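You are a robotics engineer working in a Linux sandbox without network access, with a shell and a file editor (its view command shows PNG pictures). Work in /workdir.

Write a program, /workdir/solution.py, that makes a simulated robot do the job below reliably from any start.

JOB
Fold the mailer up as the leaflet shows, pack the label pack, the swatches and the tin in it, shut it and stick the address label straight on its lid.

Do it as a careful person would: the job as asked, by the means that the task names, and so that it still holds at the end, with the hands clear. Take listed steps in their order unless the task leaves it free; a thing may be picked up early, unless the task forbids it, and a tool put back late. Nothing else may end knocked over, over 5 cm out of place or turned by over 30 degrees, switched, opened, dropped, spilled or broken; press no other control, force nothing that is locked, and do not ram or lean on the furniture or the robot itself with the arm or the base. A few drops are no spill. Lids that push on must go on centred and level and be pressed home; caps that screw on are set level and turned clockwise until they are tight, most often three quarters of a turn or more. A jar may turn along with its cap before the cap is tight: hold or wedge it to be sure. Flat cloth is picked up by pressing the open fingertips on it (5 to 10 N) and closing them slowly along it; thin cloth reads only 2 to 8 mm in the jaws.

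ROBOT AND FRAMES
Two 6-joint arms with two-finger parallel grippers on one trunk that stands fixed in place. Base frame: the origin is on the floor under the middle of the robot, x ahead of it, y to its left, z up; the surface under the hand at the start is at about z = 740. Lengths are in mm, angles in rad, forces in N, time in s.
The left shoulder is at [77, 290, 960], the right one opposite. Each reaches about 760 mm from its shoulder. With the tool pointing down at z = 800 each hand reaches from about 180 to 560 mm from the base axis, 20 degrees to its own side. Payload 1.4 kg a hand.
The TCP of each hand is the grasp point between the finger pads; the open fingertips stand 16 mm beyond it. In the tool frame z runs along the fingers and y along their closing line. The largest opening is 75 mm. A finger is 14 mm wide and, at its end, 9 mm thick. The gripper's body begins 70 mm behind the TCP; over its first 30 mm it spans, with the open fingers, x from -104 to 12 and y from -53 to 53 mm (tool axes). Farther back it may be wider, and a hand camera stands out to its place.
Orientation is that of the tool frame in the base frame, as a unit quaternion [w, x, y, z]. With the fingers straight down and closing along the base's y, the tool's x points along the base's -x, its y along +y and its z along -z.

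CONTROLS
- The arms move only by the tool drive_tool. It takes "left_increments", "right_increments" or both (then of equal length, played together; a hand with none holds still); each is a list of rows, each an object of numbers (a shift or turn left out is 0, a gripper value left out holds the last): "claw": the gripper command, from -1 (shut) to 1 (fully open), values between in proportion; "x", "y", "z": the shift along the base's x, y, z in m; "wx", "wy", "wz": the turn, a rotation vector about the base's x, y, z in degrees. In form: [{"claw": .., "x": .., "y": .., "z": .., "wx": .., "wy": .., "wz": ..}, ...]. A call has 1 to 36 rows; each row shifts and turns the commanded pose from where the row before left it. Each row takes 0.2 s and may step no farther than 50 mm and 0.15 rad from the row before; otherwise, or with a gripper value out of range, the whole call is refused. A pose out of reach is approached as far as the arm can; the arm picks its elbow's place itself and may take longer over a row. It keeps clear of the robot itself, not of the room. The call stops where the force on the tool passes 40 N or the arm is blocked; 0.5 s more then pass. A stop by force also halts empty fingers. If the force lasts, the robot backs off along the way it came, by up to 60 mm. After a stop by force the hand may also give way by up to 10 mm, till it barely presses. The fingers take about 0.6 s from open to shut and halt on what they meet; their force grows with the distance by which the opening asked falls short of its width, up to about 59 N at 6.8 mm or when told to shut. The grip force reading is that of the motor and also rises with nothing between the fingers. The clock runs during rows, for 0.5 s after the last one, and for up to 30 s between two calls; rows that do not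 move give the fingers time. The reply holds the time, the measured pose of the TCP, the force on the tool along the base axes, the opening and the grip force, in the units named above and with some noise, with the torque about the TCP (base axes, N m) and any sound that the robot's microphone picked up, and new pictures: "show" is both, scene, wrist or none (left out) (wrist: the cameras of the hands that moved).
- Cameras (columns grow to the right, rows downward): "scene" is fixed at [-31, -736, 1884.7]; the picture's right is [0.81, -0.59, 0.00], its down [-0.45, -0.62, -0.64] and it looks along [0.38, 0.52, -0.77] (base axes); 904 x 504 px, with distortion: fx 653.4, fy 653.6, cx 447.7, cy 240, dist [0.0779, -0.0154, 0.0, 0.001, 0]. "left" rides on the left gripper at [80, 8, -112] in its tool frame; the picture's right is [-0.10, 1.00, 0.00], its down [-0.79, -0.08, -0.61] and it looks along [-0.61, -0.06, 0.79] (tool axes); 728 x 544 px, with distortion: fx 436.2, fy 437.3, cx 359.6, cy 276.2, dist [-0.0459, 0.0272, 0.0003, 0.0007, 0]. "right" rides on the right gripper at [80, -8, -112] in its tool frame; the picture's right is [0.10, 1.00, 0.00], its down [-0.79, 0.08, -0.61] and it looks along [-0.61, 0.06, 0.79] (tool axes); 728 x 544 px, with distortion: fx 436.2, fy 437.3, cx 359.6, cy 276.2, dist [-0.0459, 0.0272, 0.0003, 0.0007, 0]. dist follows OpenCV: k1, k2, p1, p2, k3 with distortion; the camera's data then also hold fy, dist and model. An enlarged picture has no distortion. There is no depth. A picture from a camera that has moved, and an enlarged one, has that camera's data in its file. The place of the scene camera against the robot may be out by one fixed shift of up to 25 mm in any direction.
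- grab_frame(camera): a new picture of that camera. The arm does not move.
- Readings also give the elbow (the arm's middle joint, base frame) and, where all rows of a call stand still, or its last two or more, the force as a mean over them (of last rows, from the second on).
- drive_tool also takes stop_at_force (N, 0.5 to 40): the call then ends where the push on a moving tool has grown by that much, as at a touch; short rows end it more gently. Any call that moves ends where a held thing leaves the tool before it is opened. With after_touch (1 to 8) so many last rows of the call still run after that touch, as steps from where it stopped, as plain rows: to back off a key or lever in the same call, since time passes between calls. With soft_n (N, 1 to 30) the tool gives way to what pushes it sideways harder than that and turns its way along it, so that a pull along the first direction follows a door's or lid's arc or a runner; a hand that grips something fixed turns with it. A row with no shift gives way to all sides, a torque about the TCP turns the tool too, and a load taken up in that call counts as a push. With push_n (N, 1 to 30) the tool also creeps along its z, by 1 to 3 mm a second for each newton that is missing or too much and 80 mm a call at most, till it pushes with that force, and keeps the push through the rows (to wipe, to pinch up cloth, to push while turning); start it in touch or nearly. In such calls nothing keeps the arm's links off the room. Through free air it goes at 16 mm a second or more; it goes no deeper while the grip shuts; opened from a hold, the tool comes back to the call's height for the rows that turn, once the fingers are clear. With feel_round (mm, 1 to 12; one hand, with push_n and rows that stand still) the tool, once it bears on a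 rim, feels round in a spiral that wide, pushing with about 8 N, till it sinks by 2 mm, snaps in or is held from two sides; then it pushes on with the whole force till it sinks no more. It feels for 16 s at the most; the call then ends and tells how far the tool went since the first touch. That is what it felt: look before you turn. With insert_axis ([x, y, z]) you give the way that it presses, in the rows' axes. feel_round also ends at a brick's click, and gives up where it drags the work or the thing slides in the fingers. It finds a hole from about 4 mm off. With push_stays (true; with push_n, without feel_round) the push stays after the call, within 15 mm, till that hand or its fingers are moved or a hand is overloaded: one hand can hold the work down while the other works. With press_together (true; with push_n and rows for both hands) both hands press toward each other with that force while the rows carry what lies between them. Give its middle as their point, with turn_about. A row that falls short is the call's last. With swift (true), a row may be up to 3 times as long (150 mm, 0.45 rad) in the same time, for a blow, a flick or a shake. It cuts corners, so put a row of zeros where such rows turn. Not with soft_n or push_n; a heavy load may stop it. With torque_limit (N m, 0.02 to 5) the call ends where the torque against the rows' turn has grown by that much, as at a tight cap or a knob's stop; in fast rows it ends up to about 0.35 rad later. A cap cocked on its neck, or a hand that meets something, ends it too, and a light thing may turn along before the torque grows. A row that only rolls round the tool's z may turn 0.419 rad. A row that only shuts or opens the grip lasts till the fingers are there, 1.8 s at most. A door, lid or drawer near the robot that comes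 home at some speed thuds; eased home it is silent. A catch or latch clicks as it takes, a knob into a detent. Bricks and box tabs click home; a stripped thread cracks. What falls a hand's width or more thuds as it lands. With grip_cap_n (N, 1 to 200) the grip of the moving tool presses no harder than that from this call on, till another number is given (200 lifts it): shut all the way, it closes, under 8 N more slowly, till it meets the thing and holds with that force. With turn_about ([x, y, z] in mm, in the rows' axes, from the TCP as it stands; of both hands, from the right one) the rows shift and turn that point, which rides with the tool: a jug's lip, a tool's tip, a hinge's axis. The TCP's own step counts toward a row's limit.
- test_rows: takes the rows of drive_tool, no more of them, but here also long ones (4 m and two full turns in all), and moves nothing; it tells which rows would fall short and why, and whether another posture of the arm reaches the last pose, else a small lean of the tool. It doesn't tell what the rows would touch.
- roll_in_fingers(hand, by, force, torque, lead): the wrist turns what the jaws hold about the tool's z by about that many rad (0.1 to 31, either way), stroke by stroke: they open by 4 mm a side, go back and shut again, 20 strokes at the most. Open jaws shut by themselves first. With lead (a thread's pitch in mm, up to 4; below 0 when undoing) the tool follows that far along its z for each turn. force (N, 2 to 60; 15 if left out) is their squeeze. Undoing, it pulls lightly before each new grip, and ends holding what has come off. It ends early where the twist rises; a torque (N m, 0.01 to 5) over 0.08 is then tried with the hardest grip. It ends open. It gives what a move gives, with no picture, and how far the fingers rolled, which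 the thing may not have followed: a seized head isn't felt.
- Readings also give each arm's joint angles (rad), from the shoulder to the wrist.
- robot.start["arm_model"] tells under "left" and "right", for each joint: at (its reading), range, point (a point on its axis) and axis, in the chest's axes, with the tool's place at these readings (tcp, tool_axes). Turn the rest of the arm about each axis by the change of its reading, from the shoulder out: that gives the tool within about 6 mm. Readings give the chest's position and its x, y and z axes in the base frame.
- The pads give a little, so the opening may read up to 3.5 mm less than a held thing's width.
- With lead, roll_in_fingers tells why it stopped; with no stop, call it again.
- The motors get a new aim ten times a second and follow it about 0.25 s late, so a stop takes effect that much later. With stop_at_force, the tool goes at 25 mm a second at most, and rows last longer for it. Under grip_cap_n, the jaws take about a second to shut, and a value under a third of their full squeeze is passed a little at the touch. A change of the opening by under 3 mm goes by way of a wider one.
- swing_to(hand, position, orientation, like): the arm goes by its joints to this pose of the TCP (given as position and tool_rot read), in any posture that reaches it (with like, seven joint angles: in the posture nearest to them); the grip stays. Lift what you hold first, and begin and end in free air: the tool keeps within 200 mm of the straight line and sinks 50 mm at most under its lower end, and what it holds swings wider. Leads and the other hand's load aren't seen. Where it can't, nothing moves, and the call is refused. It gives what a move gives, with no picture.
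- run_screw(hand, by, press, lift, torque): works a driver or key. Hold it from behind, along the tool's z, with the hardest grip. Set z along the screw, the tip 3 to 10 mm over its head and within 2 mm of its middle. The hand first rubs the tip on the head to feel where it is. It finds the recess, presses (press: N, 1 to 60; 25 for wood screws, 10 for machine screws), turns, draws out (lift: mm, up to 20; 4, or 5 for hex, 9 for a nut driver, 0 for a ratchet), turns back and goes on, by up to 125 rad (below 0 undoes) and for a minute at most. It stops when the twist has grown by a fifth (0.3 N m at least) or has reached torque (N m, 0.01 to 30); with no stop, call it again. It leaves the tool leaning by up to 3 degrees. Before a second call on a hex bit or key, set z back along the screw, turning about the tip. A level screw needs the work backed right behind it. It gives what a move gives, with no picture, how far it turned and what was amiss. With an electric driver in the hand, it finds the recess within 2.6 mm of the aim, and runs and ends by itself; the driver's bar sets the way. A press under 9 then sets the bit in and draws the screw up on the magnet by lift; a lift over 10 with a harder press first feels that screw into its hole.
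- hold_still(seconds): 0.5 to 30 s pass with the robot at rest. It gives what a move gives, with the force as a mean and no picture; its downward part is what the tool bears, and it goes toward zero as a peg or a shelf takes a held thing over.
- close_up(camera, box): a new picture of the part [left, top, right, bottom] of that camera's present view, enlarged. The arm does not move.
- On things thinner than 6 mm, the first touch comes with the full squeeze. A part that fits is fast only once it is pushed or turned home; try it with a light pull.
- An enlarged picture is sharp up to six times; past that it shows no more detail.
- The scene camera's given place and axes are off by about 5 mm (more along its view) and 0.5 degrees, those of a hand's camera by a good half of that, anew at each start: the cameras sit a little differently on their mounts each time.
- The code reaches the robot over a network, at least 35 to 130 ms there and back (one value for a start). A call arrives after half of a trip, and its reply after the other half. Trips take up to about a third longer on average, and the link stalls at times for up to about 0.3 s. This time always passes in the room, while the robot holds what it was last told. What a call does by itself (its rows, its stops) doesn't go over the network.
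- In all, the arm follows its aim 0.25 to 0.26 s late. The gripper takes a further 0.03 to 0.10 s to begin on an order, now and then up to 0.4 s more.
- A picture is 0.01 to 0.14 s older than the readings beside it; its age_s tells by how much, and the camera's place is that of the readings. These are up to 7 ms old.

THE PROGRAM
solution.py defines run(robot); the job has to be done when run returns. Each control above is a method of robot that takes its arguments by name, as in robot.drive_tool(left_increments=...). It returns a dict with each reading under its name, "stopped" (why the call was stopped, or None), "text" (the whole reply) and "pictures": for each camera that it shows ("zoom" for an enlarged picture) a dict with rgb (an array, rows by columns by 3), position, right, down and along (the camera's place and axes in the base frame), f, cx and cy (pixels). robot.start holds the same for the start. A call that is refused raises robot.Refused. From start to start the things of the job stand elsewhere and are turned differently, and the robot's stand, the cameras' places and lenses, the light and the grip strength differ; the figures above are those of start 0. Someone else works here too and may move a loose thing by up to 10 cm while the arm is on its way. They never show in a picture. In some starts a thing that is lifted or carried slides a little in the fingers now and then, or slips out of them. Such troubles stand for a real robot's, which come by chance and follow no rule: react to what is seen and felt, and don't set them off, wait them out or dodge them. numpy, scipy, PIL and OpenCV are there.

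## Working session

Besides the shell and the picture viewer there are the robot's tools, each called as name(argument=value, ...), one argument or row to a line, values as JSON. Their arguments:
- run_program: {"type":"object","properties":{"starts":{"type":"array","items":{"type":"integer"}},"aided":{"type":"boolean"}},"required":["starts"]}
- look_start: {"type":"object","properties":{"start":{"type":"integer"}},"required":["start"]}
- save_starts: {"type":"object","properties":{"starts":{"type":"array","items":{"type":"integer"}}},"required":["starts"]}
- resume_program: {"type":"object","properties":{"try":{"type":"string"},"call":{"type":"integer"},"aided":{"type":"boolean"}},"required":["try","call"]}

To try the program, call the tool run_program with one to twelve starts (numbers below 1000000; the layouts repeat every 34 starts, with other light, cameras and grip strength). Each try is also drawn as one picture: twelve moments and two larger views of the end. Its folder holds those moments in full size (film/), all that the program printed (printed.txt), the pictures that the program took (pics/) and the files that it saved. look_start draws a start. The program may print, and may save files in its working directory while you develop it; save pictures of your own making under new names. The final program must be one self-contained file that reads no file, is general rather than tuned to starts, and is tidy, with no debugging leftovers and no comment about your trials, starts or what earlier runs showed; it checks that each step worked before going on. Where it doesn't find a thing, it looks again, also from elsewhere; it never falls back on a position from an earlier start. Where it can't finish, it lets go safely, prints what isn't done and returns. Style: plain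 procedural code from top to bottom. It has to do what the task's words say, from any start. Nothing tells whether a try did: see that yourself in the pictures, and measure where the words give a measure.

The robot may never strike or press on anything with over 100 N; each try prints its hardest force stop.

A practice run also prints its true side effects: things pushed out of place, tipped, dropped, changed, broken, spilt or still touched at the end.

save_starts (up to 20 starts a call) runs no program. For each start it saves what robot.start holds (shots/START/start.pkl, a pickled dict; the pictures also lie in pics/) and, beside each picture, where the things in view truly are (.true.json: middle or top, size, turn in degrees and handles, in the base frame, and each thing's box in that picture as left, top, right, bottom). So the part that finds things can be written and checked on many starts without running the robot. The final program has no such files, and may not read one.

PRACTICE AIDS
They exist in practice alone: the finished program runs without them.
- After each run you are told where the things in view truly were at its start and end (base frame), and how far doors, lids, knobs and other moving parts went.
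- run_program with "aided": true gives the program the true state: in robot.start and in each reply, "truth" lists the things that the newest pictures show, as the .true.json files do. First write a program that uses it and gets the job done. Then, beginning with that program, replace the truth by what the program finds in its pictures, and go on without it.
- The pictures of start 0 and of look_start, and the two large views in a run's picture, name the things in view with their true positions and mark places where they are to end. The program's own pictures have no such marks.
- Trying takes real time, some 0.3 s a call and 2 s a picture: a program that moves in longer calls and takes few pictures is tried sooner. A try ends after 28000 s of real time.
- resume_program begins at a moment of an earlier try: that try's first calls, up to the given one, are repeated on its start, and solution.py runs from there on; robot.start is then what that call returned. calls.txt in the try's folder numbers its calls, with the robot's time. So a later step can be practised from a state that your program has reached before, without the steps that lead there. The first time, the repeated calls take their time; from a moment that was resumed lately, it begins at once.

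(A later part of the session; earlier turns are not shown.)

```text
truly, parts that move: mailer right inner wall turns from 90 (shut) to 0 (open) degrees: 0 at the start, -0.2 to 136.8 on the way, 88.3 at the end; mailer right wall top turns from 90 (shut) to 0 (open) degrees: -0 at the start, -3.8 to 91.4 on the way, 91.1 at the end; mailer right outer wall turns from 90 (shut) to 0 (open) degrees: -0 at the start, -0.2 to 90.5 on the way, 89.5 at the end; mailer right back ear turns from 90 (shut) to 0 (open) degrees: 0 at the start, 0 to 172 on the way, 89.5 at the end; mailer right front ear turns from 90 (shut) to 0 (open) degrees: -0 at the start, -62.1 to 171.7 on the way, 89.5 at the end; mailer right lid wing turns from 90 (shut) to 0 (open) degrees: 0 at the start, -33.4 to 6.3 on the way, -14.8 at the end; mailer back wall turns from 90 (shut) to 0 (open) degrees: -0 at the start, -0.1 to 92.3 on the way, 84.4 at the end; mailer front wall turns from 90 (shut) to 0 (open) degrees: 0 at the start, 0 to 156.1 on the way, 89 at the end

start 65: the program ran to its end; ended at 660 s after 347 calls; force stops 0; side effects: none; picture: runs/096_start65/film.png
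truly, at the start (base frame, mm): mailer middle [447.0, 16.0, 741.0], turned -113.0 degrees; label pack middle [413.0, 368.0, 748.0], turned 78.0 degrees; mailer inside top [451.0, 15.0, 743.0], turned -113.0 degrees; swatches middle [533.0, 317.0, 748.0], turned 51.0 degrees; tin middle [403.0, -300.0, 748.0], turned 110.0 degrees; address label middle [679.0, -287.0, 815.0], turned -74.0 degrees; mailer left front ear middle [414.0, 163.0, 741.0], turned to -0.0 degrees (shut 90.0, open 0.0); mailer right inner wall middle [368.0, -167.0, 741.0], turned to 0.0 degrees (shut 90.0, open 0.0); mailer right front ear middle [317.0, -60.0, 741.0], turned to -0.0 degrees (shut 90.0, open 0.0); mailer front wall middle [364.0, 52.0, 741.0], turned to 0.0 degrees (shut 90.0, open 0.0); mailer right wall top middle [382.0, -135.0, 741.0], turned to 0.0 degrees (shut 90.0, open 0.0); mailer right outer wall middle [396.0, -103.0, 741.0], turned to -0.0 degrees (shut 90.0, open 0.0); mailer left outer wall middle [499.0, 135.0, 741.0], turned to -0.0 degrees (shut 90.0, open 0.0); mailer left wall top middle [513.0, 167.0, 741.0], turned to 0.0 degrees (shut 90.0, open 0.0); mailer left inner wall middle [526.0, 199.0, 741.0], turned to 0.0 degrees (shut 90.0, open 0.0); mailer right back ear middle [481.0, -131.0, 741.0], turned to 0.0 degrees (shut 90.0, open 0.0)
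truly, at the end (base frame, mm): mailer middle [369.0, -19.0, 742.0], turned -93.0 degrees; label pack middle [413.0, 368.0, 748.0], turned 78.0 degrees; mailer inside top [373.0, -20.0, 743.0], turned -93.0 degrees; swatches middle [533.0, 317.0, 748.0], turned 51.0 degrees; tin middle [500.0, -336.0, 748.0], turned 142.0 degrees; address label middle [679.0, -287.0, 815.0], turned -74.0 degrees; mailer right inner wall middle [358.0, -216.0, 754.0], turned to 21.5 degrees (shut 90.0, open 0.0); mailer left inner wall middle [380.0, 178.0, 751.0], turned to 18.0 degrees (shut 90.0, open 0.0); mailer right wall top middle [360.0, -184.0, 742.0], turned to 0.8 degrees (shut 90.0, open 0.0); mailer right front ear middle [328.0, -108.0, 773.0], turned to 100.0 degrees (shut 90.0, open 0.0); mailer right outer wall middle [361.0, -149.0, 742.0], turned to 0.1 degrees (shut 90.0, open 0.0); mailer left wall top middle [378.0, 145.0, 742.0], turned to 0.3 degrees (shut 90.0, open 0.0); mailer left front ear middle [302.0, 103.0, 771.0], turned to -27.8 degrees (shut 90.0, open 0.0); mailer left outer wall middle [376.0, 110.0, 742.0], turned to 0.1 degrees (shut 90.0, open 0.0); mailer right back ear middle [453.0, -119.0, 768.0], turned to 90.3 degrees (shut 90.0, open 0.0); mailer left back ear middle [463.0, 70.0, 768.0], turned to 90.1 degrees (shut 90.0, open 0.0)
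truly, parts that move: mailer left front ear turns from 90 (shut) to 0 (open) degrees: -0 at the start, -56.4 to 0.6 on the way, -27.8 at the end; mailer right inner wall turns from 90 (shut) to 0 (open) degrees: 0 at the start, -0.1 to 52.7 on the way, 21.5 at the end; mailer right front ear turns from 90 (shut) to 0 (open) degrees: -0 at the start, -62.2 to 171.7 on the way, 100 at the end; mailer front wall turns from 90 (shut) to 0 (open) degrees: 0 at the start, 0 to 156.3 on the way, 85.8 at the end; mailer right wall top turns from 90 (shut) to 0 (open) degrees: 0 at the start, 0 to 9.6 on the way, 0.8 at the end; mailer right outer wall turns from 90 (shut) to 0 (open) degrees: -0 at the start, -0.4 to 0.1 on the way, 0.1 at the end; mailer left outer wall turns from 90 (shut) to 0 (open) degrees: -0 at the start, -0.2 to 0.1 on the way, 0.1 at the end; mailer left wall top turns from 90 (shut) to 0 (open) degrees: 0 at the start, -0.9 to 11 on the way, 0.3 at the end

start 66: the program ran to its end; ended at 1363 s after 763 calls; force stops 0; side effects: none; picture: runs/096_start66/film.png
truly, at the start (base frame, mm): mailer middle [471.0, -3.0, 741.0], turned -116.0 degrees; label pack middle [599.0, 311.0, 748.0], turned 73.0 degrees; mailer inside top [475.0, -4.0, 743.0], turned -116.0 degrees; swatches middle [462.0, 362.0, 748.0], turned -115.0 degrees; tin middle [414.0, -322.0, 748.0], turned 154.0 degrees; address label middle [605.0, -419.0, 815.0], turned -79.0 degrees; mailer right front ear middle [338.0, -72.0, 741.0], turned to -0.0 degrees (shut 90.0, open 0.0); mailer right wall top middle [399.0, -151.0, 741.0], turned to 0.0 degrees (shut 90.0, open 0.0); mailer right inner wall middle [383.0, -181.0, 741.0], turned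 to 0.0 degrees (shut 90.0, open 0.0); mailer right outer wall middle [414.0, -119.0, 741.0], turned to -0.0 degrees (shut 90.0, open 0.0); mailer front wall middle [391.0, 37.0, 741.0], turned to 0.0 degrees (shut 90.0, open 0.0); mailer left front ear middle [445.0, 145.0, 741.0], turned to -0.0 degrees (shut 90.0, open 0.0); mailer right back ear middle [498.0, -151.0, 741.0], turned to 0.0 degrees (shut 90.0, open 0.0); mailer left outer wall middle [529.0, 114.0, 741.0], turned to -0.0 degrees (shut 90.0, open 0.0); mailer left wall top middle [544.0, 145.0, 741.0], turned to 0.0 degrees (shut 90.0, open 0.0); mailer back wall middle [553.0, -43.0, 741.0], turned to -0.0 degrees (shut 90.0, open 0.0)
truly, at the end (base frame, mm): mailer middle [438.0, 2.0, 741.0], turned -74.0 degrees; address label middle [452.0, -20.0, 804.0], turned -74.0 degrees; mailer right wall top middle [465.0, -90.0, 805.0], turned to 83.2 degrees (shut 90.0, open 0.0); mailer right front ear middle [430.0, -100.0, 774.0], turned to 89.9 degrees (shut 90.0, open 0.0); mailer left wall top middle [411.0, 93.0, 805.0], turned to 79.7 degrees (shut 90.0, open 0.0); mailer right outer wall middle [466.0, -93.0, 773.0], turned to 89.6 degrees (shut 90.0, open 0.0); mailer right inner wall middle [464.0, -86.0, 774.0], turned to 96.1 degrees (shut 90.0, open 0.0); mailer right lid wing middle [471.0, -80.0, 778.0], turned to 89.0 degrees (shut 90.0, open 0.0); mailer left outer wall middle [410.0, 96.0, 773.0], turned to 89.6 degrees (shut 90.0, open 0.0); mailer left front ear middle [376.0, 83.0, 774.0], turned to 89.6 degrees (shut 90.0, open 0.0); mailer left inner wall middle [412.0, 90.0, 775.0], turned to 100.5 degrees (shut 90.0, open 0.0); mailer left lid wing middle [421.0, 88.0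, 778.0], turned to 88.0 degrees (shut 90.0, open 0.0); mailer left back ear middle [446.0, 103.0, 774.0], turned to 89.5 degrees (shut 90.0, open 0.0); mailer right back ear middle [500.0, -79.0, 774.0], turned to 89.8 degrees (shut 90.0, open 0.0); mailer front wall middle [378.0, -16.0, 773.0], turned to 83.5 degrees (shut 90.0, open 0.0); mailer tuck flap middle [388.0, -13.0, 772.0], turned to 80.0 degrees (shut 90.0, open 0.0)
truly, parts that move: mailer right front ear turns from 90 (shut) to 0 (open) degrees: -0 at the start, -63.7 to 170.9 on the way, 89.9 at the end; mailer right wall top turns from 90 (shut) to 0 (open) degrees: 0 at the start, -0.4 to 85.7 on the way, 83.2 at the end; mailer right inner wall turns from 90 (shut) to 0 (open) degrees: 0 at the start, -0.3 to 138.2 on the way, 96.1 at the end; mailer right outer wall turns from 90 (shut) to 0 (open) degrees: -0 at the start, -0.2 to 90.5 on the way, 89.6 at the end; mailer front wall turns from 90 (shut) to 0 (open) degrees: 0 at the start, 0 to 156.7 on the way, 83.5 at the end; mailer left front ear turns from 90 (shut) to 0 (open) degrees: -0 at the start, -57.5 to 171.6 on the way, 89.6 at the end; mailer right back ear turns from 90 (shut) to 0 (open) degrees: 0 at the start, 0 to 172 on the way, 89.8 at the end; mailer left outer wall turns from 90 (shut) to 0 (open) degrees: -0 at the start, -0.2 to 90.5 on the way, 89.6 at the end

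start 67: the program ran to its end; ended at 1321 s after 749 calls; force stops 1, the hardest at 40 N; side effects: none; picture: runs/096_start67/film.png
truly, at the start (base frame, mm): mailer middle [515.0, -77.0, 741.0], turned 156.0 degrees; label pack middle [358.0, 139.0, 748.0], turned -5.0 degrees; mailer inside top [514.0, -80.0, 743.0], turned 156.0 degrees; swatches middle [410.0, 262.0, 748.0], turned 118.0 degrees; tin middle [281.0, -281.0, 748.0], turned -92.0 degrees; address label middle [552.0, -441.0, 815.0], turned -97.0 degrees; mailer right lid wing middle [340.0, -195.0, 741.0], turned to 0.0 degrees (shut 90.0, open 0.0); mailer right inner wall middle [334.0, 5.0, 741.0], turned to 0.0 degrees (shut 90.0, open 0.0); mailer right back ear middle [368.0, -108.0, 741.0], turned to 0.0 degrees (shut 90.0, open 0.0); mailer lid middle [441.0, -240.0, 741.0], turned to -0.0 degrees (shut 90.0, open 0.0); mailer right wall top middle [365.0, -9.0, 741.0], turned to 0.0 degrees (shut 90.0, open 0.0); mailer tuck flap middle [406.0, -318.0, 741.0], turned to -0.0 degrees (shut 90.0, open 0.0); mailer right front ear middle [441.0, 54.0, 741.0], turned to -0.0 degrees (shut 90.0, open 0.0); mailer right outer wall middle [397.0, -23.0, 741.0], turned to -0.0 degrees (shut 90.0, open 0.0); mailer back wall middle [478.0, -159.0, 741.0], turned to -0.0 degrees (shut 90.0, open 0.0); mailer left lid wing middle [542.0, -286.0, 741.0], turned to 0.0 degrees (shut 90.0, open 0.0)
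truly, at the end (base frame, mm): mailer middle [414.0, -28.0, 741.0], turned -79.0 degrees; mailer inside top [418.0, -28.0, 743.0], turned -79.0 degrees; swatches middle [410.0, -33.0, 751.0], turned -168.0 degrees; address label middle [426.0, -54.0, 812.0], turned -79.0 degrees; mailer right wall top middle [432.0, -122.0, 805.0], turned to 80.5 degrees (shut 90.0, open 0.0); mailer right lid wing middle [435.0, -113.0, 787.0], turned to 88.9 degrees (shut 90.0, open 0.0); mailer right outer wall middle [433.0, -125.0, 773.0], turned to 89.6 degrees (shut 90.0, open 0.0); mailer right inner wall middle [432.0, -118.0, 775.0], turned to 98.8 degrees (shut 90.0, open 0.0); mailer left wall top middle [395.0, 65.0, 805.0], turned to 79.8 degrees (shut 90.0, open 0.0); mailer right back ear middle [467.0, -115.0, 774.0], turned to 89.5 degrees (shut 90.0, open 0.0); mailer left outer wall middle [395.0, 68.0, 773.0], turned to 89.6 degrees (shut 90.0, open 0.0); mailer left lid wing middle [401.0, 58.0, 787.0], turned to 88.9 degrees (shut 90.0, open 0.0); mailer left inner wall middle [396.0, 61.0, 775.0], turned to 99.5 degrees (shut 90.0, open 0.0); mailer left back ear middle [430.0, 72.0, 774.0], turned to 89.5 degrees (shut 90.0, open 0.0); mailer tuck flap middle [362.0, -39.0, 788.0], turned to 89.4 degrees (shut 90.0, open 0.0); mailer front wall middle [356.0, -40.0, 773.0], turned to 90.0 degrees (shut 90.0, open 0.0)
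truly, parts that move: mailer right lid wing turns from 90 (shut) to 0 (open) degrees: 0 at the start, -1.8 to 89.2 on the way, 88.9 at the end; mailer right inner wall turns from 90 (shut) to 0 (open) degrees: 0 at the start, 0 to 130 on the way, 98.8 at the end; mailer right back ear turns from 90 (shut) to 0 (open) degrees: 0 at the start, 0 to 172 on the way, 89.5 at the end; mailer lid turns from 90 (shut) to 0 (open) degrees: -0 at the start, -9.6 to 91.1 on the way, 89.1 at the end; mailer right wall top turns from 90 (shut) to 0 (open) degrees: 0 at the start, -0.9 to 82.4 on the way, 80.5 at the end; mailer tuck flap turns from 90 (shut) to 0 (open) degrees: -0 at the start, -0 to 157.2 on the way, 89.4 at the end; mailer right front ear turns from 90 (shut) to 0 (open) degrees: -0 at the start, -60 to 172 on the way, 89.5 at the end; mailer right outer wall turns from 90 (shut) to 0 (open) degrees: -0 at the start, -0.1 to 90.5 on the way, 89.6 at the end
```

```bash
cd /workdir; ls; ls runs | tail -15; wc -l src/*
```

```text
__pycache__
dr
l2
l3
last
lg
mk
ov
pics
runs
shots
solution.py
src
src_ctx10a
src_ctx11a
src_ctx12a
src_ctx13a
src_ctx14a
src_ctx7a
src_ctx8a
src_ctx9a
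start0
tools
v
095_start81
095_start82
095_start85
096_start41
096_start52
096_start53
096_start55
096_start57
096_start58
096_start61
096_start62
096_start63
096_start65
096_start66
096_start67
    348 src/a_core.py
     59 src/b_card.py
    287 src/b_vis.py
    104 src/b_wthings.py
    168 src/b_x_state.py
    187 src/c_act.py
     93 src/c_plan.py
    159 src/c_things.py
    360 src/d_fold.py
    174 src/dev.py
    159 src/e_lid.py
    176 src/f_label.py
    146 src/g_main.py
      0 src/old
   2420 totalwc: src/old: Is a directory
```

```bash
cd /workdir; cat src/g_main.py
```

```text
# ---------------------------------------------------------------- the job

def is_shut(job):
    return job.angles["back"] + job.angles["lid"] > 172 and job.angles["tuck"] > 65


def settle(job, far, askew):
    """Bring the mailer to its working place, if it is farther off than this."""
    for _ in range(3):
        if (np.linalg.norm(job.box[:2, 3] - job.place[:2, 3]) < far
                and abs(wrap(yaw_of(job.box) - yaw_of(job.place))) < askew):
            return
        if is_shut(job):
            shift_shut_box(job, job.place)
            observe(job, {"lid": job.angles["lid"]})
        elif job.angles["front"] > 70 and job.angles["lid"] < 25:
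            carry_box(job, job.place)
            observe(job)
        elif job.angles["front"] < 30:
            bring_blank(job, job.place)


def attempt(job, step, *details, far=20, askew=5):
    """Try a step, then look at the mailer. A step gives the angles that it should have left creases at."""
    try:
        if not any(arm.push.any() for arm in job.arms):
            settle(job, far, askew)
        observe(job, step(job, *details))
    except (Trouble, job.robot.Refused) as trouble:
        print(f"Trouble: {trouble}.")
        LOG('TROUBLE',step.__name__,details,str(trouble)[:110])
        withdraw(job)
        observe(job, loose_creases(job))


def work(job, task, is_done, step, *details, tries=3, prepare=lambda: None, **limits):
    """Repeat a step till it is done."""
    for _ in range(tries):
        if not is_done():
            prepare()
            attempt(job, step, *details, **limits)
    if not is_done():
        raise Trouble(f"could not {task}")


def fold(job, crease, least, step, *details, **options):
    """Repeat a step till a crease stands at this angle or beyond."""
    name = crease if isinstance(crease, str) else f"{HANDS[crease[1] > 0]} {crease[0]}"
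    work(job, f"fold the {name} flap", lambda: job.angles[crease] > least, step, *details, **options)


def lift_side(job, side, least):
    work(job, f"raise the {HANDS[side > 0]} side flap",
         lambda: job.angles["top", side] + job.angles["inner", side] > least, pinch_side, side, tries=8)


def survey(job):
    """Find the blank, the things and the free room, and learn the arms' errors on the way."""
    for arm in job.arms:
        take_over(job, arm)
    missing = "the blank"
    for change in ELSEWHERE:
        views = [view for place in SURVEY + CLOSE + [REST] for view in look_from(job, np.add(place, change), *job.arms)]
        if learn_arms(job, views):
            found = {name: find_thing(job, views, name) for name in THINGS}
            job.things.update({name: pose for name, pose in found.items() if pose is not None})
            missing = " and ".join(f"the {name}" for name in THINGS if name not in job.things)
            if not missing:
                break
    else:
        raise Trouble(f"{missing} could not be found")
    label = job.things["address label"]
    if label[:2, 1] @ (label[:2, 3] - job.arms[1].points[0][:2]) < 0:
        job.things["address label"] = label @ turn(Z, 180)
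    plan_places(job, views)


def fold_mailer(job):
    """Raise the front wall, turn it toward the robot, fold the ears in and lock the side walls over them."""
    job.place = job.first
    observe(job)
    for name in PACKED:
        work(job, f"move the {name} out of the way", lambda: is_parked(job, name), park, name,
             tries=5, far=np.inf, askew=np.inf)
    fold(job, "front", 70, lay_front, tries=4, far=40, askew=9,
         prepare=lambda: fold(job, "front", 17.5, pinch_front, tries=8))
    if job.angles["front"] < 84:
        attempt(job, lay_front)
    job.place = job.second
    for side in (1, -1):
        lift_side(job, side, 17)
    for side in (1, -1):
        fold(job, ("back ear", side), 78, lay_back_ear, side, tries=4,
             prepare=lambda: fold(job, ("back ear", side), 19, pinch_back_ear, side, tries=8))
    for side in (1, -1):
        fold(job, ("front ear", side), 75, fold_front_ear, side, far=14)
    for side in (1, -1):
        work(job, "lock a side wall", lambda: side in job.locked, fold_side, side, far=12, askew=4,
             prepare=lambda: lift_side(job, side, 13))


def pack_things(job):
    job.place = job.third
    for name in PACKED:
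        work(job, f"pack the {name}", lambda: name in job.packed, pack, name, tries=6, far=15, askew=4)


def shut_lid(job):
    exact = dict(far=12, askew=3)
    fold(job, "tuck", 74, fold_tuck, **exact)
    work(job, "crease the wings", lambda: min(job.angles["wing", -1], job.angles["wing", 1]) > 20,
         crease_wings, **exact)
    work(job, "shut the lid", lambda: is_shut(job), push_lid, tries=4,
         prepare=lambda: fold(job, "lid", 33, lower_wings, **exact))


def label_lid(job):
    job.place = flat(430, -10, -74)
    work(job, "lay the address label on the lid", lambda: job.labelled, stick_label, tries=4)
    attempt(job, rub_label, far=np.inf, askew=np.inf)
    off, askew = label_error(job) or (np.inf, np.inf)
    observe(job, {"lid": job.angles["lid"]})
    if off > 15 or askew > 6:
        raise Trouble("the address label does not lie straight in its place")
    if not is_shut(job):
        raise Trouble("the lid has come up again")


def run(robot):
    job = SimpleNamespace(robot=robot, arms=[make_arm(robot.start, name) for name in HANDS],
                          angles=dict.fromkeys(FOLDS, 0.0), things={}, clicks=0, locked=[], packed=[], roll=None,
                          labelled=False)
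    take_readings(job, robot.start)
    steps = {"find the things": survey, "fold the mailer": fold_mailer, "pack it": pack_things,
             "shut it": shut_lid, "stick the address label on": label_lid}
    for task, step in list(steps.items()):
        try:
            step(job)
        except (Trouble, ValueError, robot.Refused) as trouble:
            print(f"Giving up: {trouble}. Not done: {', '.join(steps)}.")
            withdraw(job)
            return
        del steps[task]
    print("The mailer is folded, packed, shut and labelled.")
```

```bash
cd /workdir; cat src/e_lid.py src/f_label.py
```

```text
# ---------------------------------------------------------------- shutting the lid

def both(job, make_path):
    """Each hand with the path for its side of the mailer."""
    return [item for side in (-1, 1) for item in (arm_at(job, side), make_path(side))]


def crease_wings(job):
    """Both hands take a wing each and bend it forward, so that the two turns cancel."""
    def grip(side, angle):
        upright = panel_pose("lid", {"back": 90})
        pose = inverse(upright) @ hand(carry(upright, (side * 121, 190, CARD / 2)), 90 + side * 90, side * 56 * X)
        return job.box @ panel_pose(("wing", side), {**job.angles, ("wing", side): angle}) @ pose

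    start = {side: job.angles["wing", side] for side in (-1, 1)}
    for arm in job.arms:
        arm.opening = 36
    swing(job, *both(job, lambda side: grip(side, start[side]) @ shift(z=-42)))
    move(job, *both(job, lambda side: point(grip(side, start[side]), speed=70)), within=2.5, grip_cap_n=200)
    move(job, *both(job, lambda side: point(grip(side, start[side]), 0)))
    MARK(job,'gripped',*job.arms)
    move(job, *both(job, lambda side: [grip(side, angle) for angle in np.linspace(start[side], 73, 5)[1:]]))
    MARK(job,'bent',*job.arms)
    move(job, *both(job, lambda side: [grip(side, 58), grip(side, 40), point(grip(side, 40), 36),
                                       point(grip(side, 40)), grip(side, 40) @ shift(z=-50)]))
    return {("wing", -1): 35, ("wing", 1): 35, "lid": 0}


def wing_way(job, side, wing, lid, clamp=0.0, back_off=0.0):
    upright = panel_pose("lid", {"back": 90})
    panel = panel_pose(("wing", side), {"back": 90, ("wing", side): wing})
    tilt = np.interp(lid, [84, 140, 180], [-12, -23, -55]) + np.interp(wing, [40, 85], [12, 0])
    pose = turn(Z, -side * 4) @ turn(X, tilt) @ hand((0, 0, 0), 90 + side * 90, side * 50 * X)
    corners = carry(pose, [(x, y, TIP) for x in (-7, 7) for y in (-17, 17)])
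    corner = corners[np.argmin(corners @ (side * X + Y))]
    place = carry(panel, (side * 127, 207, -back_off))
    lowered = panel_pose("lid", {"back": job.angles["back"], "lid": lid - job.angles["back"]}) @ inverse(upright)
    tipped = lid - job.angles["back"] - job.angles["lid"]
    push = (panel[:3, 2] * min(2.5, (wing - min(job.angles["wing", side], 50)) / 14) - side * clamp * X
            - Z * clamp * 0.55 * np.sin(np.radians(lid)) - Y * spring(175, tipped) / 150)
    return placed(job, lowered @ shift(*place - corner) @ pose, 27, lowered[:3, :3] @ push * (not back_off))


def lower_wings(job):
    """One fingertip of each hand folds a wing in till the other bears on its crease. The hands
    then draw the lid down between them till the wings are inside the side walls, come back to
    where friction alone can hold it, and ease off slowly."""
    def way(*values):
        return wing_way(job, *values)

    start, lid = {side: job.angles["wing", side] for side in (-1, 1)}, job.angles["back"] + job.angles["lid"]
    rest = 127 if start[-1] + start[1] < 90 else 123
    for arm in job.arms:
        arm.opening = 27
    swing(job, *both(job, lambda side: shift(*job.box[:3, 0] * side * 40) @ way(side, start[side], lid, 0, 12).pose))
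    move(job, *both(job, lambda side: way(side, start[side], lid, 0, 12)), within=2.5)
    move(job, *both(job, lambda side: [way(side, wing, lid) for wing in np.linspace(start[side], 93, 5)[1:]]), speed=60)
    MARK(job,'in',*job.arms)
    move(job, *both(job, lambda side: [way(side, 94, lid, 3), way(side, 94, lid, 7)]), speed=60)
    MARK(job,'clamp',*job.arms)
    for angle in np.linspace(lid, 146, 5)[1:]:
        move(job, *both(job, lambda side: way(side, 94, angle, 7)), speed=60)
        MARK(job,round(angle),*job.arms)
    move(job, *both(job, lambda side: [way(side, 94, rest, 7), way(side, 94, rest, 3)]), speed=50)
    move(job, *both(job, lambda side: way(side, 91, rest, 0, 5)), speed=8)
    move(job, *both(job, lambda side: [way(side, 90, rest, 0, 12), way(side, 90, rest, 0, 12).pose @ shift(z=-40)]))
    return {("wing", -1): 87, ("wing", 1): 87, "lid": 42}


def fold_tuck(job):
    """The left hand holds the lid across a wing. The right one pushes the tuck over with one
    finger and squeezes it against the lid."""
    left, right = job.arms
    lid = panel_pose("lid", job.angles) @ shift(0, 236.4, CARD / 2) @ turn(X, -90)

    def way(angle, radius, opening, pressing=1):
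        along, normal = direction(Y, 90 + angle), direction(Y, 180 + angle)
        finger = along * radius - normal * CARD / 2 + Y * np.interp(angle, [70, 110], [6.5, 0])
        pose = (shift(*finger + 18 * X) @ turn(X, np.interp(angle, [0, 50, 100], [24, 14, 0]))
                @ hand(Y * opening / 2 + 4 * Z, 180, 36 * X))
        return placed(job, lid @ pose, opening, lid[:3, :3] @ normal * pressing * spring(164, max(angle, 0)) / radius)

    def squeezing(forward, opening, press=0):
        return placed(job, lid @ hand((18, -forward, -29), 180, 36 * X), opening, -press * Z)

    grip = job.box @ lid @ hand((-75, 0, -46), 0, -68 * X)
    path = [way(-20, 46, 0), way(-5, 43, 0), way(25, 45, 0, 1.4), way(45, 52, 0, 1.6), way(60, 49, 0, 1.5),
            way(65, 45, 20, 1.3), way(70, 42, 40), way(76, 40, 60), way(95, 38, 60), way(115, 37, 60), way(133, 36, 60)]
    left.opening, right.opening = 48, 0
    swing(job, left, grip @ shift(z=-85), right, shift(0, -140, 45) @ path[0].pose)
    move(job, left, grip, right, [shift(z=40) @ path[0].pose, path[0].pose], within=2.5, grip_cap_n=200)
    move(job, left, [point(grip, 0), point(grip), point(grip, push=-4 * Z), point(grip, push=-8 * Z)])
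    MARK(job,'held',left,right)
    for stretch in (path[1:4], path[4:5], path[5:]):
        move(job, right, stretch, speed=70)
        MARK(job,'stretch',left,right)
    move(job, right, [squeezing(10, 44, 2), squeezing(6, 28, 2), squeezing(4, 21, 2)])
    depth = -carry(inverse(job.box @ lid) @ right.pose, TIP * Z)[2]
    LOG('depth',round(depth,1))
    move(job, right, [squeezing(4, np.clip(0.53 * depth - 2.5, 7, 17), 2)] * 3)
    MARK(job,'squeezed',left,right)
    away = way(85, 38, 60, 0)
    move(job, right, [squeezing(6, 28), squeezing(12, 50), way(133, 36, 60, 0), way(110, 37, 60, 0), away,
                      shift(z=40) @ away.pose, shift(0, -160, 40) @ away.pose])
    move(job, left, [point(grip), point(grip, 36), point(grip), grip @ shift(z=-75)])
    return {"tuck": 82, "lid": 0, ("wing", -1): 0, ("wing", 1): 0}


def push_lid(job):
    """The open jaws straddle the lid's front edge, which draws the tuck in as the lid goes down."""
    right = job.arms[1]

    def way(rise, opening, force, gap=0.0):
        lid = panel_pose("lid", {"back": job.angles["back"], "lid": 180 - job.angles["back"] - rise})
        tilt = np.interp(rise, [0, 16, 24], [0, 22, 28]) if rise < 24 else 52 - rise
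        pose = turn(X, tilt) @ hand((0, 0, 0), 180, 22 * X)
        corner = carry(pose, (0, 0, TIP)) + carry(turn(X, tilt), (-6.5, opening / 2, -2.6))
        return placed(job, shift(*carry(lid, (0, 206, -gap)) - corner) @ pose, opening, (0, 0.3 * force, -force))

    rise = max(42, 180 - job.angles["back"] - job.angles["lid"])
    right.opening = 56
    swing(job, right, shift(0, -130, 50) @ way(rise, 56, 0, 12).pose)
    move(job, right, [shift(z=35) @ way(rise, 56, 0, 12).pose, way(rise, 56, 0, 12)], within=2)
    for opening in (26, 21, 17):
        move(job, right, [way(rise - 2, 46, 0.5), way(39, opening + 5, 1.5), way(34, opening, 2)], speed=50)
        MARK(job,34,right)
        if right.pose[2, 3] - right.goal[2, 3] > 12:
            raise Trouble("the wings have caught on the side walls")
        move(job, right, [way(27, opening, 2.5), way(20, opening, 3)], speed=40)
        MARK(job,20,right)
        if right.pose[2, 3] - right.goal[2, 3] < 5.5:
            break
        move(job, right, [way(30, opening, 1), way(38, 46, 0.5), way(rise, 56, 0)], speed=40)
    else:
        raise Trouble("the tuck flap does not go in")
    move(job, right, [way(19, 42, 3), way(17, 54, 3), way(8, 54, 3.5), way(0, 54, 4)], speed=50)
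    MARK(job,0,right)
    move(job, right, [way(-2, 54, 8), way(-2, 54, 12), way(-2, 54, 12)], speed=60)
    MARK(job,'pressed',right)
    move(job, right, [way(0, 54, 3), way(5, 54, 1.5), way(12, 54, 1)], speed=20)
    move(job, right, [way(25, 54, 0), way(40, 54, 0), way(40, 54, 0, 40)], speed=30)
    return {"lid": 97, "tuck": 82}


def shift_shut_box(job, goal):
    """Take the shut mailer between the two hands and slide it to another place."""
    def way(side, box, gap=0.0, force=0.0, height=30.0):
        pose = hand((side * (104 + gap), 0, height), 90, (side * 18, -8, 0))
        return point(box @ pose, 0, -side * force * box[:3, 0])

    for arm in job.arms:
        arm.opening = 0
    swing(job, *both(job, lambda side: way(side, job.box, 14, 0, 100).pose))
    move(job, *both(job, lambda side: way(side, job.box, 14)), within=3)
    move(job, *both(job, lambda side: [way(side, job.box), way(side, job.box, 0, 3.5)]), speed=50)
    places = [between(job.box, goal, 0.5), goal]
    move(job, *both(job, lambda side: [way(side, place, 0, 3.5) for place in places]), speed=70)
    move(job, *both(job, lambda side: [way(side, goal), way(side, goal, 14), way(side, goal, 14, 0, 100)]))
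    job.box = goal
# ---------------------------------------------------------------- the address label

LABEL_EDGE = edge_points([np.array([(-30, -52.5), (30, -52.5), (30, 52.5), (-30, 52.5)])], 0, 3)


def fit_label(views, pose, hanging=False):
    """Fit the edges of the label, or of its far end if it hangs. Gives its pose and the share that was found."""
    points, directions = (part[LABEL_EDGE[0][:, 1] > (12 if hanging else -60)] for part in LABEL_EDGE)
    spread = (9, 9, 3, 0.1, 0.02, 0.1) if hanging else (9, 9, 0.3, 0.002, 0.002, 0.15)
    papers = [np.where(view.hidden, np.nan,
                       cv2.morphologyEx(view.tints["white"] * 255, cv2.MORPH_CLOSE, np.ones((9, 9)))) for view in views]
    change = np.zeros(6)

    def moved(change):
        return pose @ frame(rotation(change[3:]), change[:3])

    def misses(change):
        places = carry(moved(change), points)
        return np.concatenate([((found - project(view.picture, view.camera, places)) * normals).sum(1)[good]
                               for view, (found, normals, good, _) in zip(views, matches)] + [change / spread])

    for reach in (30, 24, 16, 10, 6, 4, 3):
        matches = [find_edges(view, paper, view.camera, carry(moved(change), points),
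                              directions @ moved(change)[:3, :3].T, reach, 18) for view, paper in zip(views, papers)]
        change = least_squares(misses, change, loss="cauchy", f_scale=reach / 4, x_scale=spread).x
    in_sight = sum(visible.sum() for *_, visible in matches)
    return moved(change), np.sum(np.abs(misses(change)[:-6]) < 1.5) / max(len(points) / 2, in_sight)


def see_label(job):
    """The label's pose on its feeder, from close by."""
    right, name = job.arms[1], "address label"
    right.opening = 75
    for _ in range(3):
        place, views = job.things[name][:3, 3], []
        heading = wrist_heading(right, place)
        for turned in (95, 60):
            swing(job, right, within_reach(right, lambda lean: [
                hand(place, heading + turned, carry(turn(Z, heading), -lean * X), (-20, 0, 125))])[0])
            views += look(job, right)
        pose, share = fit_label(views, job.things[name])
        LOG('label fit',round(share,2),(inverse(job.things[name])@pose)[:3,3])
        if share > 0.55:
            return pose
        look_from(job, REST, right)
        seek(job, right, name)
    raise Trouble("the address label could not be made out")


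def label_grip(label, pitch, roll, depth=11.0):
    """The hand at the label's near end, one finger over it and one under it."""
    return label @ hand((0, depth - LABEL_SIZE[1] / 2, 0), 90 + roll * 90, (pitch - 90) * Y)


def peel_label(job, label):
    """Draw the label up off its feeder. Gives the side that the hand's camera is on."""
    right = job.arms[1]
    back = shift(*label[:3, :3] @ (0, -30, 0))
    grips = [(label_grip(label, pitch, roll), roll) for pitch in (28, 34, 40, 46) for roll in (-1, 1)]
    grip, roll = max(grips, key=lambda way: min(0.15, room_of(right, [back @ way[0], way[0], shift(z=70) @ way[0]])))
    right.opening = 26
    swing(job, right, shift(z=70) @ back @ grip)
    move(job, right, back @ grip, within=2)
    move(job, right, point(grip, speed=50), within=1.5, grip_cap_n=200)
    move(job, right, [point(grip, 0), point(grip), point(grip)])
    MARK(job,'gripped',right)
    upward = label[:3, :3] @ (0, 0.15, 0.52)
    move(job, right, [shift(*upward * length) @ grip for length in (45, 150)], speed=30)
    return roll


def label_spot(job):
    """The place on the shut lid where the leaflet shows the label."""
    return job.box @ shift(*carry(panel_pose("lid", job.angles), (20, 180.2, 0)))


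def look_at_spot(job):
    left, views = job.arms[0], []
    left.opening = 0
    for heading, lean in ((0, (-28, 0, 0)), (-40, (-26, -4, 0))):
        swing(job, left, label_spot(job) @ hand((0, 35, 10), heading, lean, (0, 0, 150)))
        views += look(job, left)
    return views


def holding(spot, roll, slope, lift=0.0, length=94.5):
    """The hand with the label, whose far edge lies on the lid while the rest rises at this slope."""
    return spot @ hand((0, 52.5, 3 + lift) + length * direction(-Y, slope), 90 + roll * 90, -62 * Y)


def aim_label(job, roll):
    """Hold the label over the lid and see how it hangs. Gives the spot to aim at, allowing for the
    label's drift as it goes down, or None if no label hangs there."""
    right, spot = job.arms[1], label_spot(job)
    right.opening = 0
    swing(job, right, holding(spot, roll, 39, 45))
    move(job, right, holding(spot, roll, 39, 14), within=1.5)
    views = look_at_spot(job)
    tip = frame(spot[:3, :3], carry(right.pose, TIP * Z))
    pose, share = fit_label(views, tip @ shift(0, 74, -59) @ turn(X, -43) @ shift(y=-52.5), hanging=True)
    hangs = flat(*carry(pose, 52.5 * Y)[:2], yaw_of(pose), spot[2, 3]) @ shift(y=-52.5)
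    LOG('hangs',round(share,2),carry(inverse(spot)@pose,52.5*Y),round(yaw_of(inverse(spot)@pose),1)); LAB(job)
    return spot @ shift(-4, 4.5) @ inverse(hangs) @ spot if share > 0.4 else None


def smooth_label(job, along):
    """Rub a half of the label on: the fingertips press on it and spread, which doesn't drag the mailer."""
    left, spot = job.arms[0], label_spot(job)

    def way(across, height, opening=None, force=0.0):
        pose = hand((across, along, 3 + along * 0.05 + height), 0, (-30, -3, 0))
        return point(spot @ pose, opening, -force * Z)

    go_above(job, left, way(0, 10).pose, 0, 25)
    for across in (0, 21, -21):
        with suppress(Stopped):
            move(job, left, [way(across, 10, 0), point(way(across, 1).pose, speed=25), way(across, 0, 0, 4)]
                 + [way(across, 0, opening, 7) for opening in (0, 13, 26, 40, 40)] + [way(across, 0, 40, 2)])
        move(job, left, way(across, 10))
    move(job, left, way(-21, 60))


def free_finger(job, aim, roll):
    """The finger under the label's stiff end sticks to it. Pitch it upright while pressing on the lid,
    then part the jaws, so that the other finger holds the label down."""
    right = job.arms[1]

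    def way(pitch, opening, height, back=0.0, force=0.0):
        under = np.array([0, -42 - back, height])
        pose = hand(under + direction(Y, 90 - pitch) * opening / 2, 90 + roll * 90, (pitch - 90) * Y)
        return point(aim @ pose, opening, -force * Z)

    move(job, right, [way(28, 0, 11), way(28, 18, 11), way(28, 18, 11)])
    for force in (5, 8, 11):
        with suppress(Stopped):
            for stretch in ([(32, 18, 7, 0, force / 2), (40, 18, 5, 1, force)], [(60, 18, 4, 3, force)],
                            [(80, 18, 2, 5, force), (97, 18, 0, 6, force)]):
                move(job, right, [way(*stage) for stage in stretch], speed=80)
            move(job, right, [way(97, 12 + back, 0.1 * back, back, force + 1) for back in (6, 12, 18, 24)], speed=20)
            SIDE(job,'peeled')
            if (right.pose[:3, 3] - way(97, 36, 0, 24).pose[:3, 3])[2] < 9:
                break
    move(job, right, [way(97, 36, 3, 24, 2), way(97, 36, 27, 24), way(97, 36, 70, 24)], speed=50)
    SIDE(job,'free'); LAB(job)


def label_error(job):
    """How far the label lies from its place and how askew, or None if it isn't seen on the lid."""
    pose, share = fit_label(look_at_spot(job), label_spot(job))
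    off = inverse(label_spot(job)) @ pose
    LOG('final label',round(share,2),off[:3,3],round(yaw_of(off),1)); LAB(job)
    return (np.linalg.norm(off[:2, 3]), abs(yaw_of(off))) if share > 0.45 else None


def stick_label(job):
    """Lay the label on the lid from its far edge on. A label that has clung to the finger is still in the hand."""
    left, right = job.arms
    if job.roll is None:
        job.roll = peel_label(job, see_label(job))
    aim = aim_label(job, job.roll)
    if aim is None:
        job.roll = None
        raise Trouble("the address label is not in the hand")
    move(job, right, holding(aim, job.roll, 39, 9), within=1.5)
    move(job, right, [holding(aim, job.roll, slope) for slope in (39, 36, 28, 18, 10, 5)], speed=27)
    MARK(job,'down',right); LAB(job)
    smooth_label(job, 25)
    swing(job, left, rest_pose(left))
    free_finger(job, aim, job.roll)
    observe(job, {"lid": job.angles["lid"]})
    job.labelled = label_error(job) is not None


def rub_label(job):
    smooth_label(job, -25)
    return {"lid": job.angles["lid"]}
```

```bash
cd /workdir; cat ov; ls runs/096_start55; awk -F'[[ ]' '$2>=900' runs/096_start55/log.txt | cut -c1-260 | tail -70
```

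```text
#!/usr/bin/env python3
"""ov RUN [all]: one-screen overview of the runs' logs"""
import sys,glob,re,collections
for d in sorted(glob.glob(f'/workdir/runs/{sys.argv[1]}*'),key=lambda d:int(d.split('start')[-1])):
    L=open(d+'/log.txt').read().split('\n'); s=int(d.split('start')[-1]); print('##',s,f'(layout {s%34})'); held=0
    for l in L:
        if 'held thing' in l: held+=1; continue
        if '~ stopped' in l or 'stops so far' in l or 'out of reach' in l and 'short by' not in l or 'times; it has' in l or '~ heard: click' in l: continue
        if re.search('survey|TROUBLE|EXC|SAID|SEEK|thud|crack|short by|final label|slide stopped| END|inside.*None',l) or len(sys.argv)>2 and re.search(sys.argv[2],l):
            l=l.replace('the arm was stopped: ','').replace('the force on the tool passed its limit at ','').replace('out of reach, approached as far as the arm can','')
            if ' END' in l: l=re.sub(r' [lr][fb]e.\S+| [lr][OI].\S+','',l)
            print('  ',l[:150].replace('  ',' '))
    g=[l for l in L if 'label-goal' in l]
    if g: print('   ',g[-1].split(']',1)[1].strip())
calls.txt
film
film.png
job.pkl
log.txt
pics
printed.txt
rec.pkl
s0659_spot.jpg
s0689_spot.jpg
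s0714_spot.jpg
solution.py
start.pkl
states.pkl
views.pkl
```

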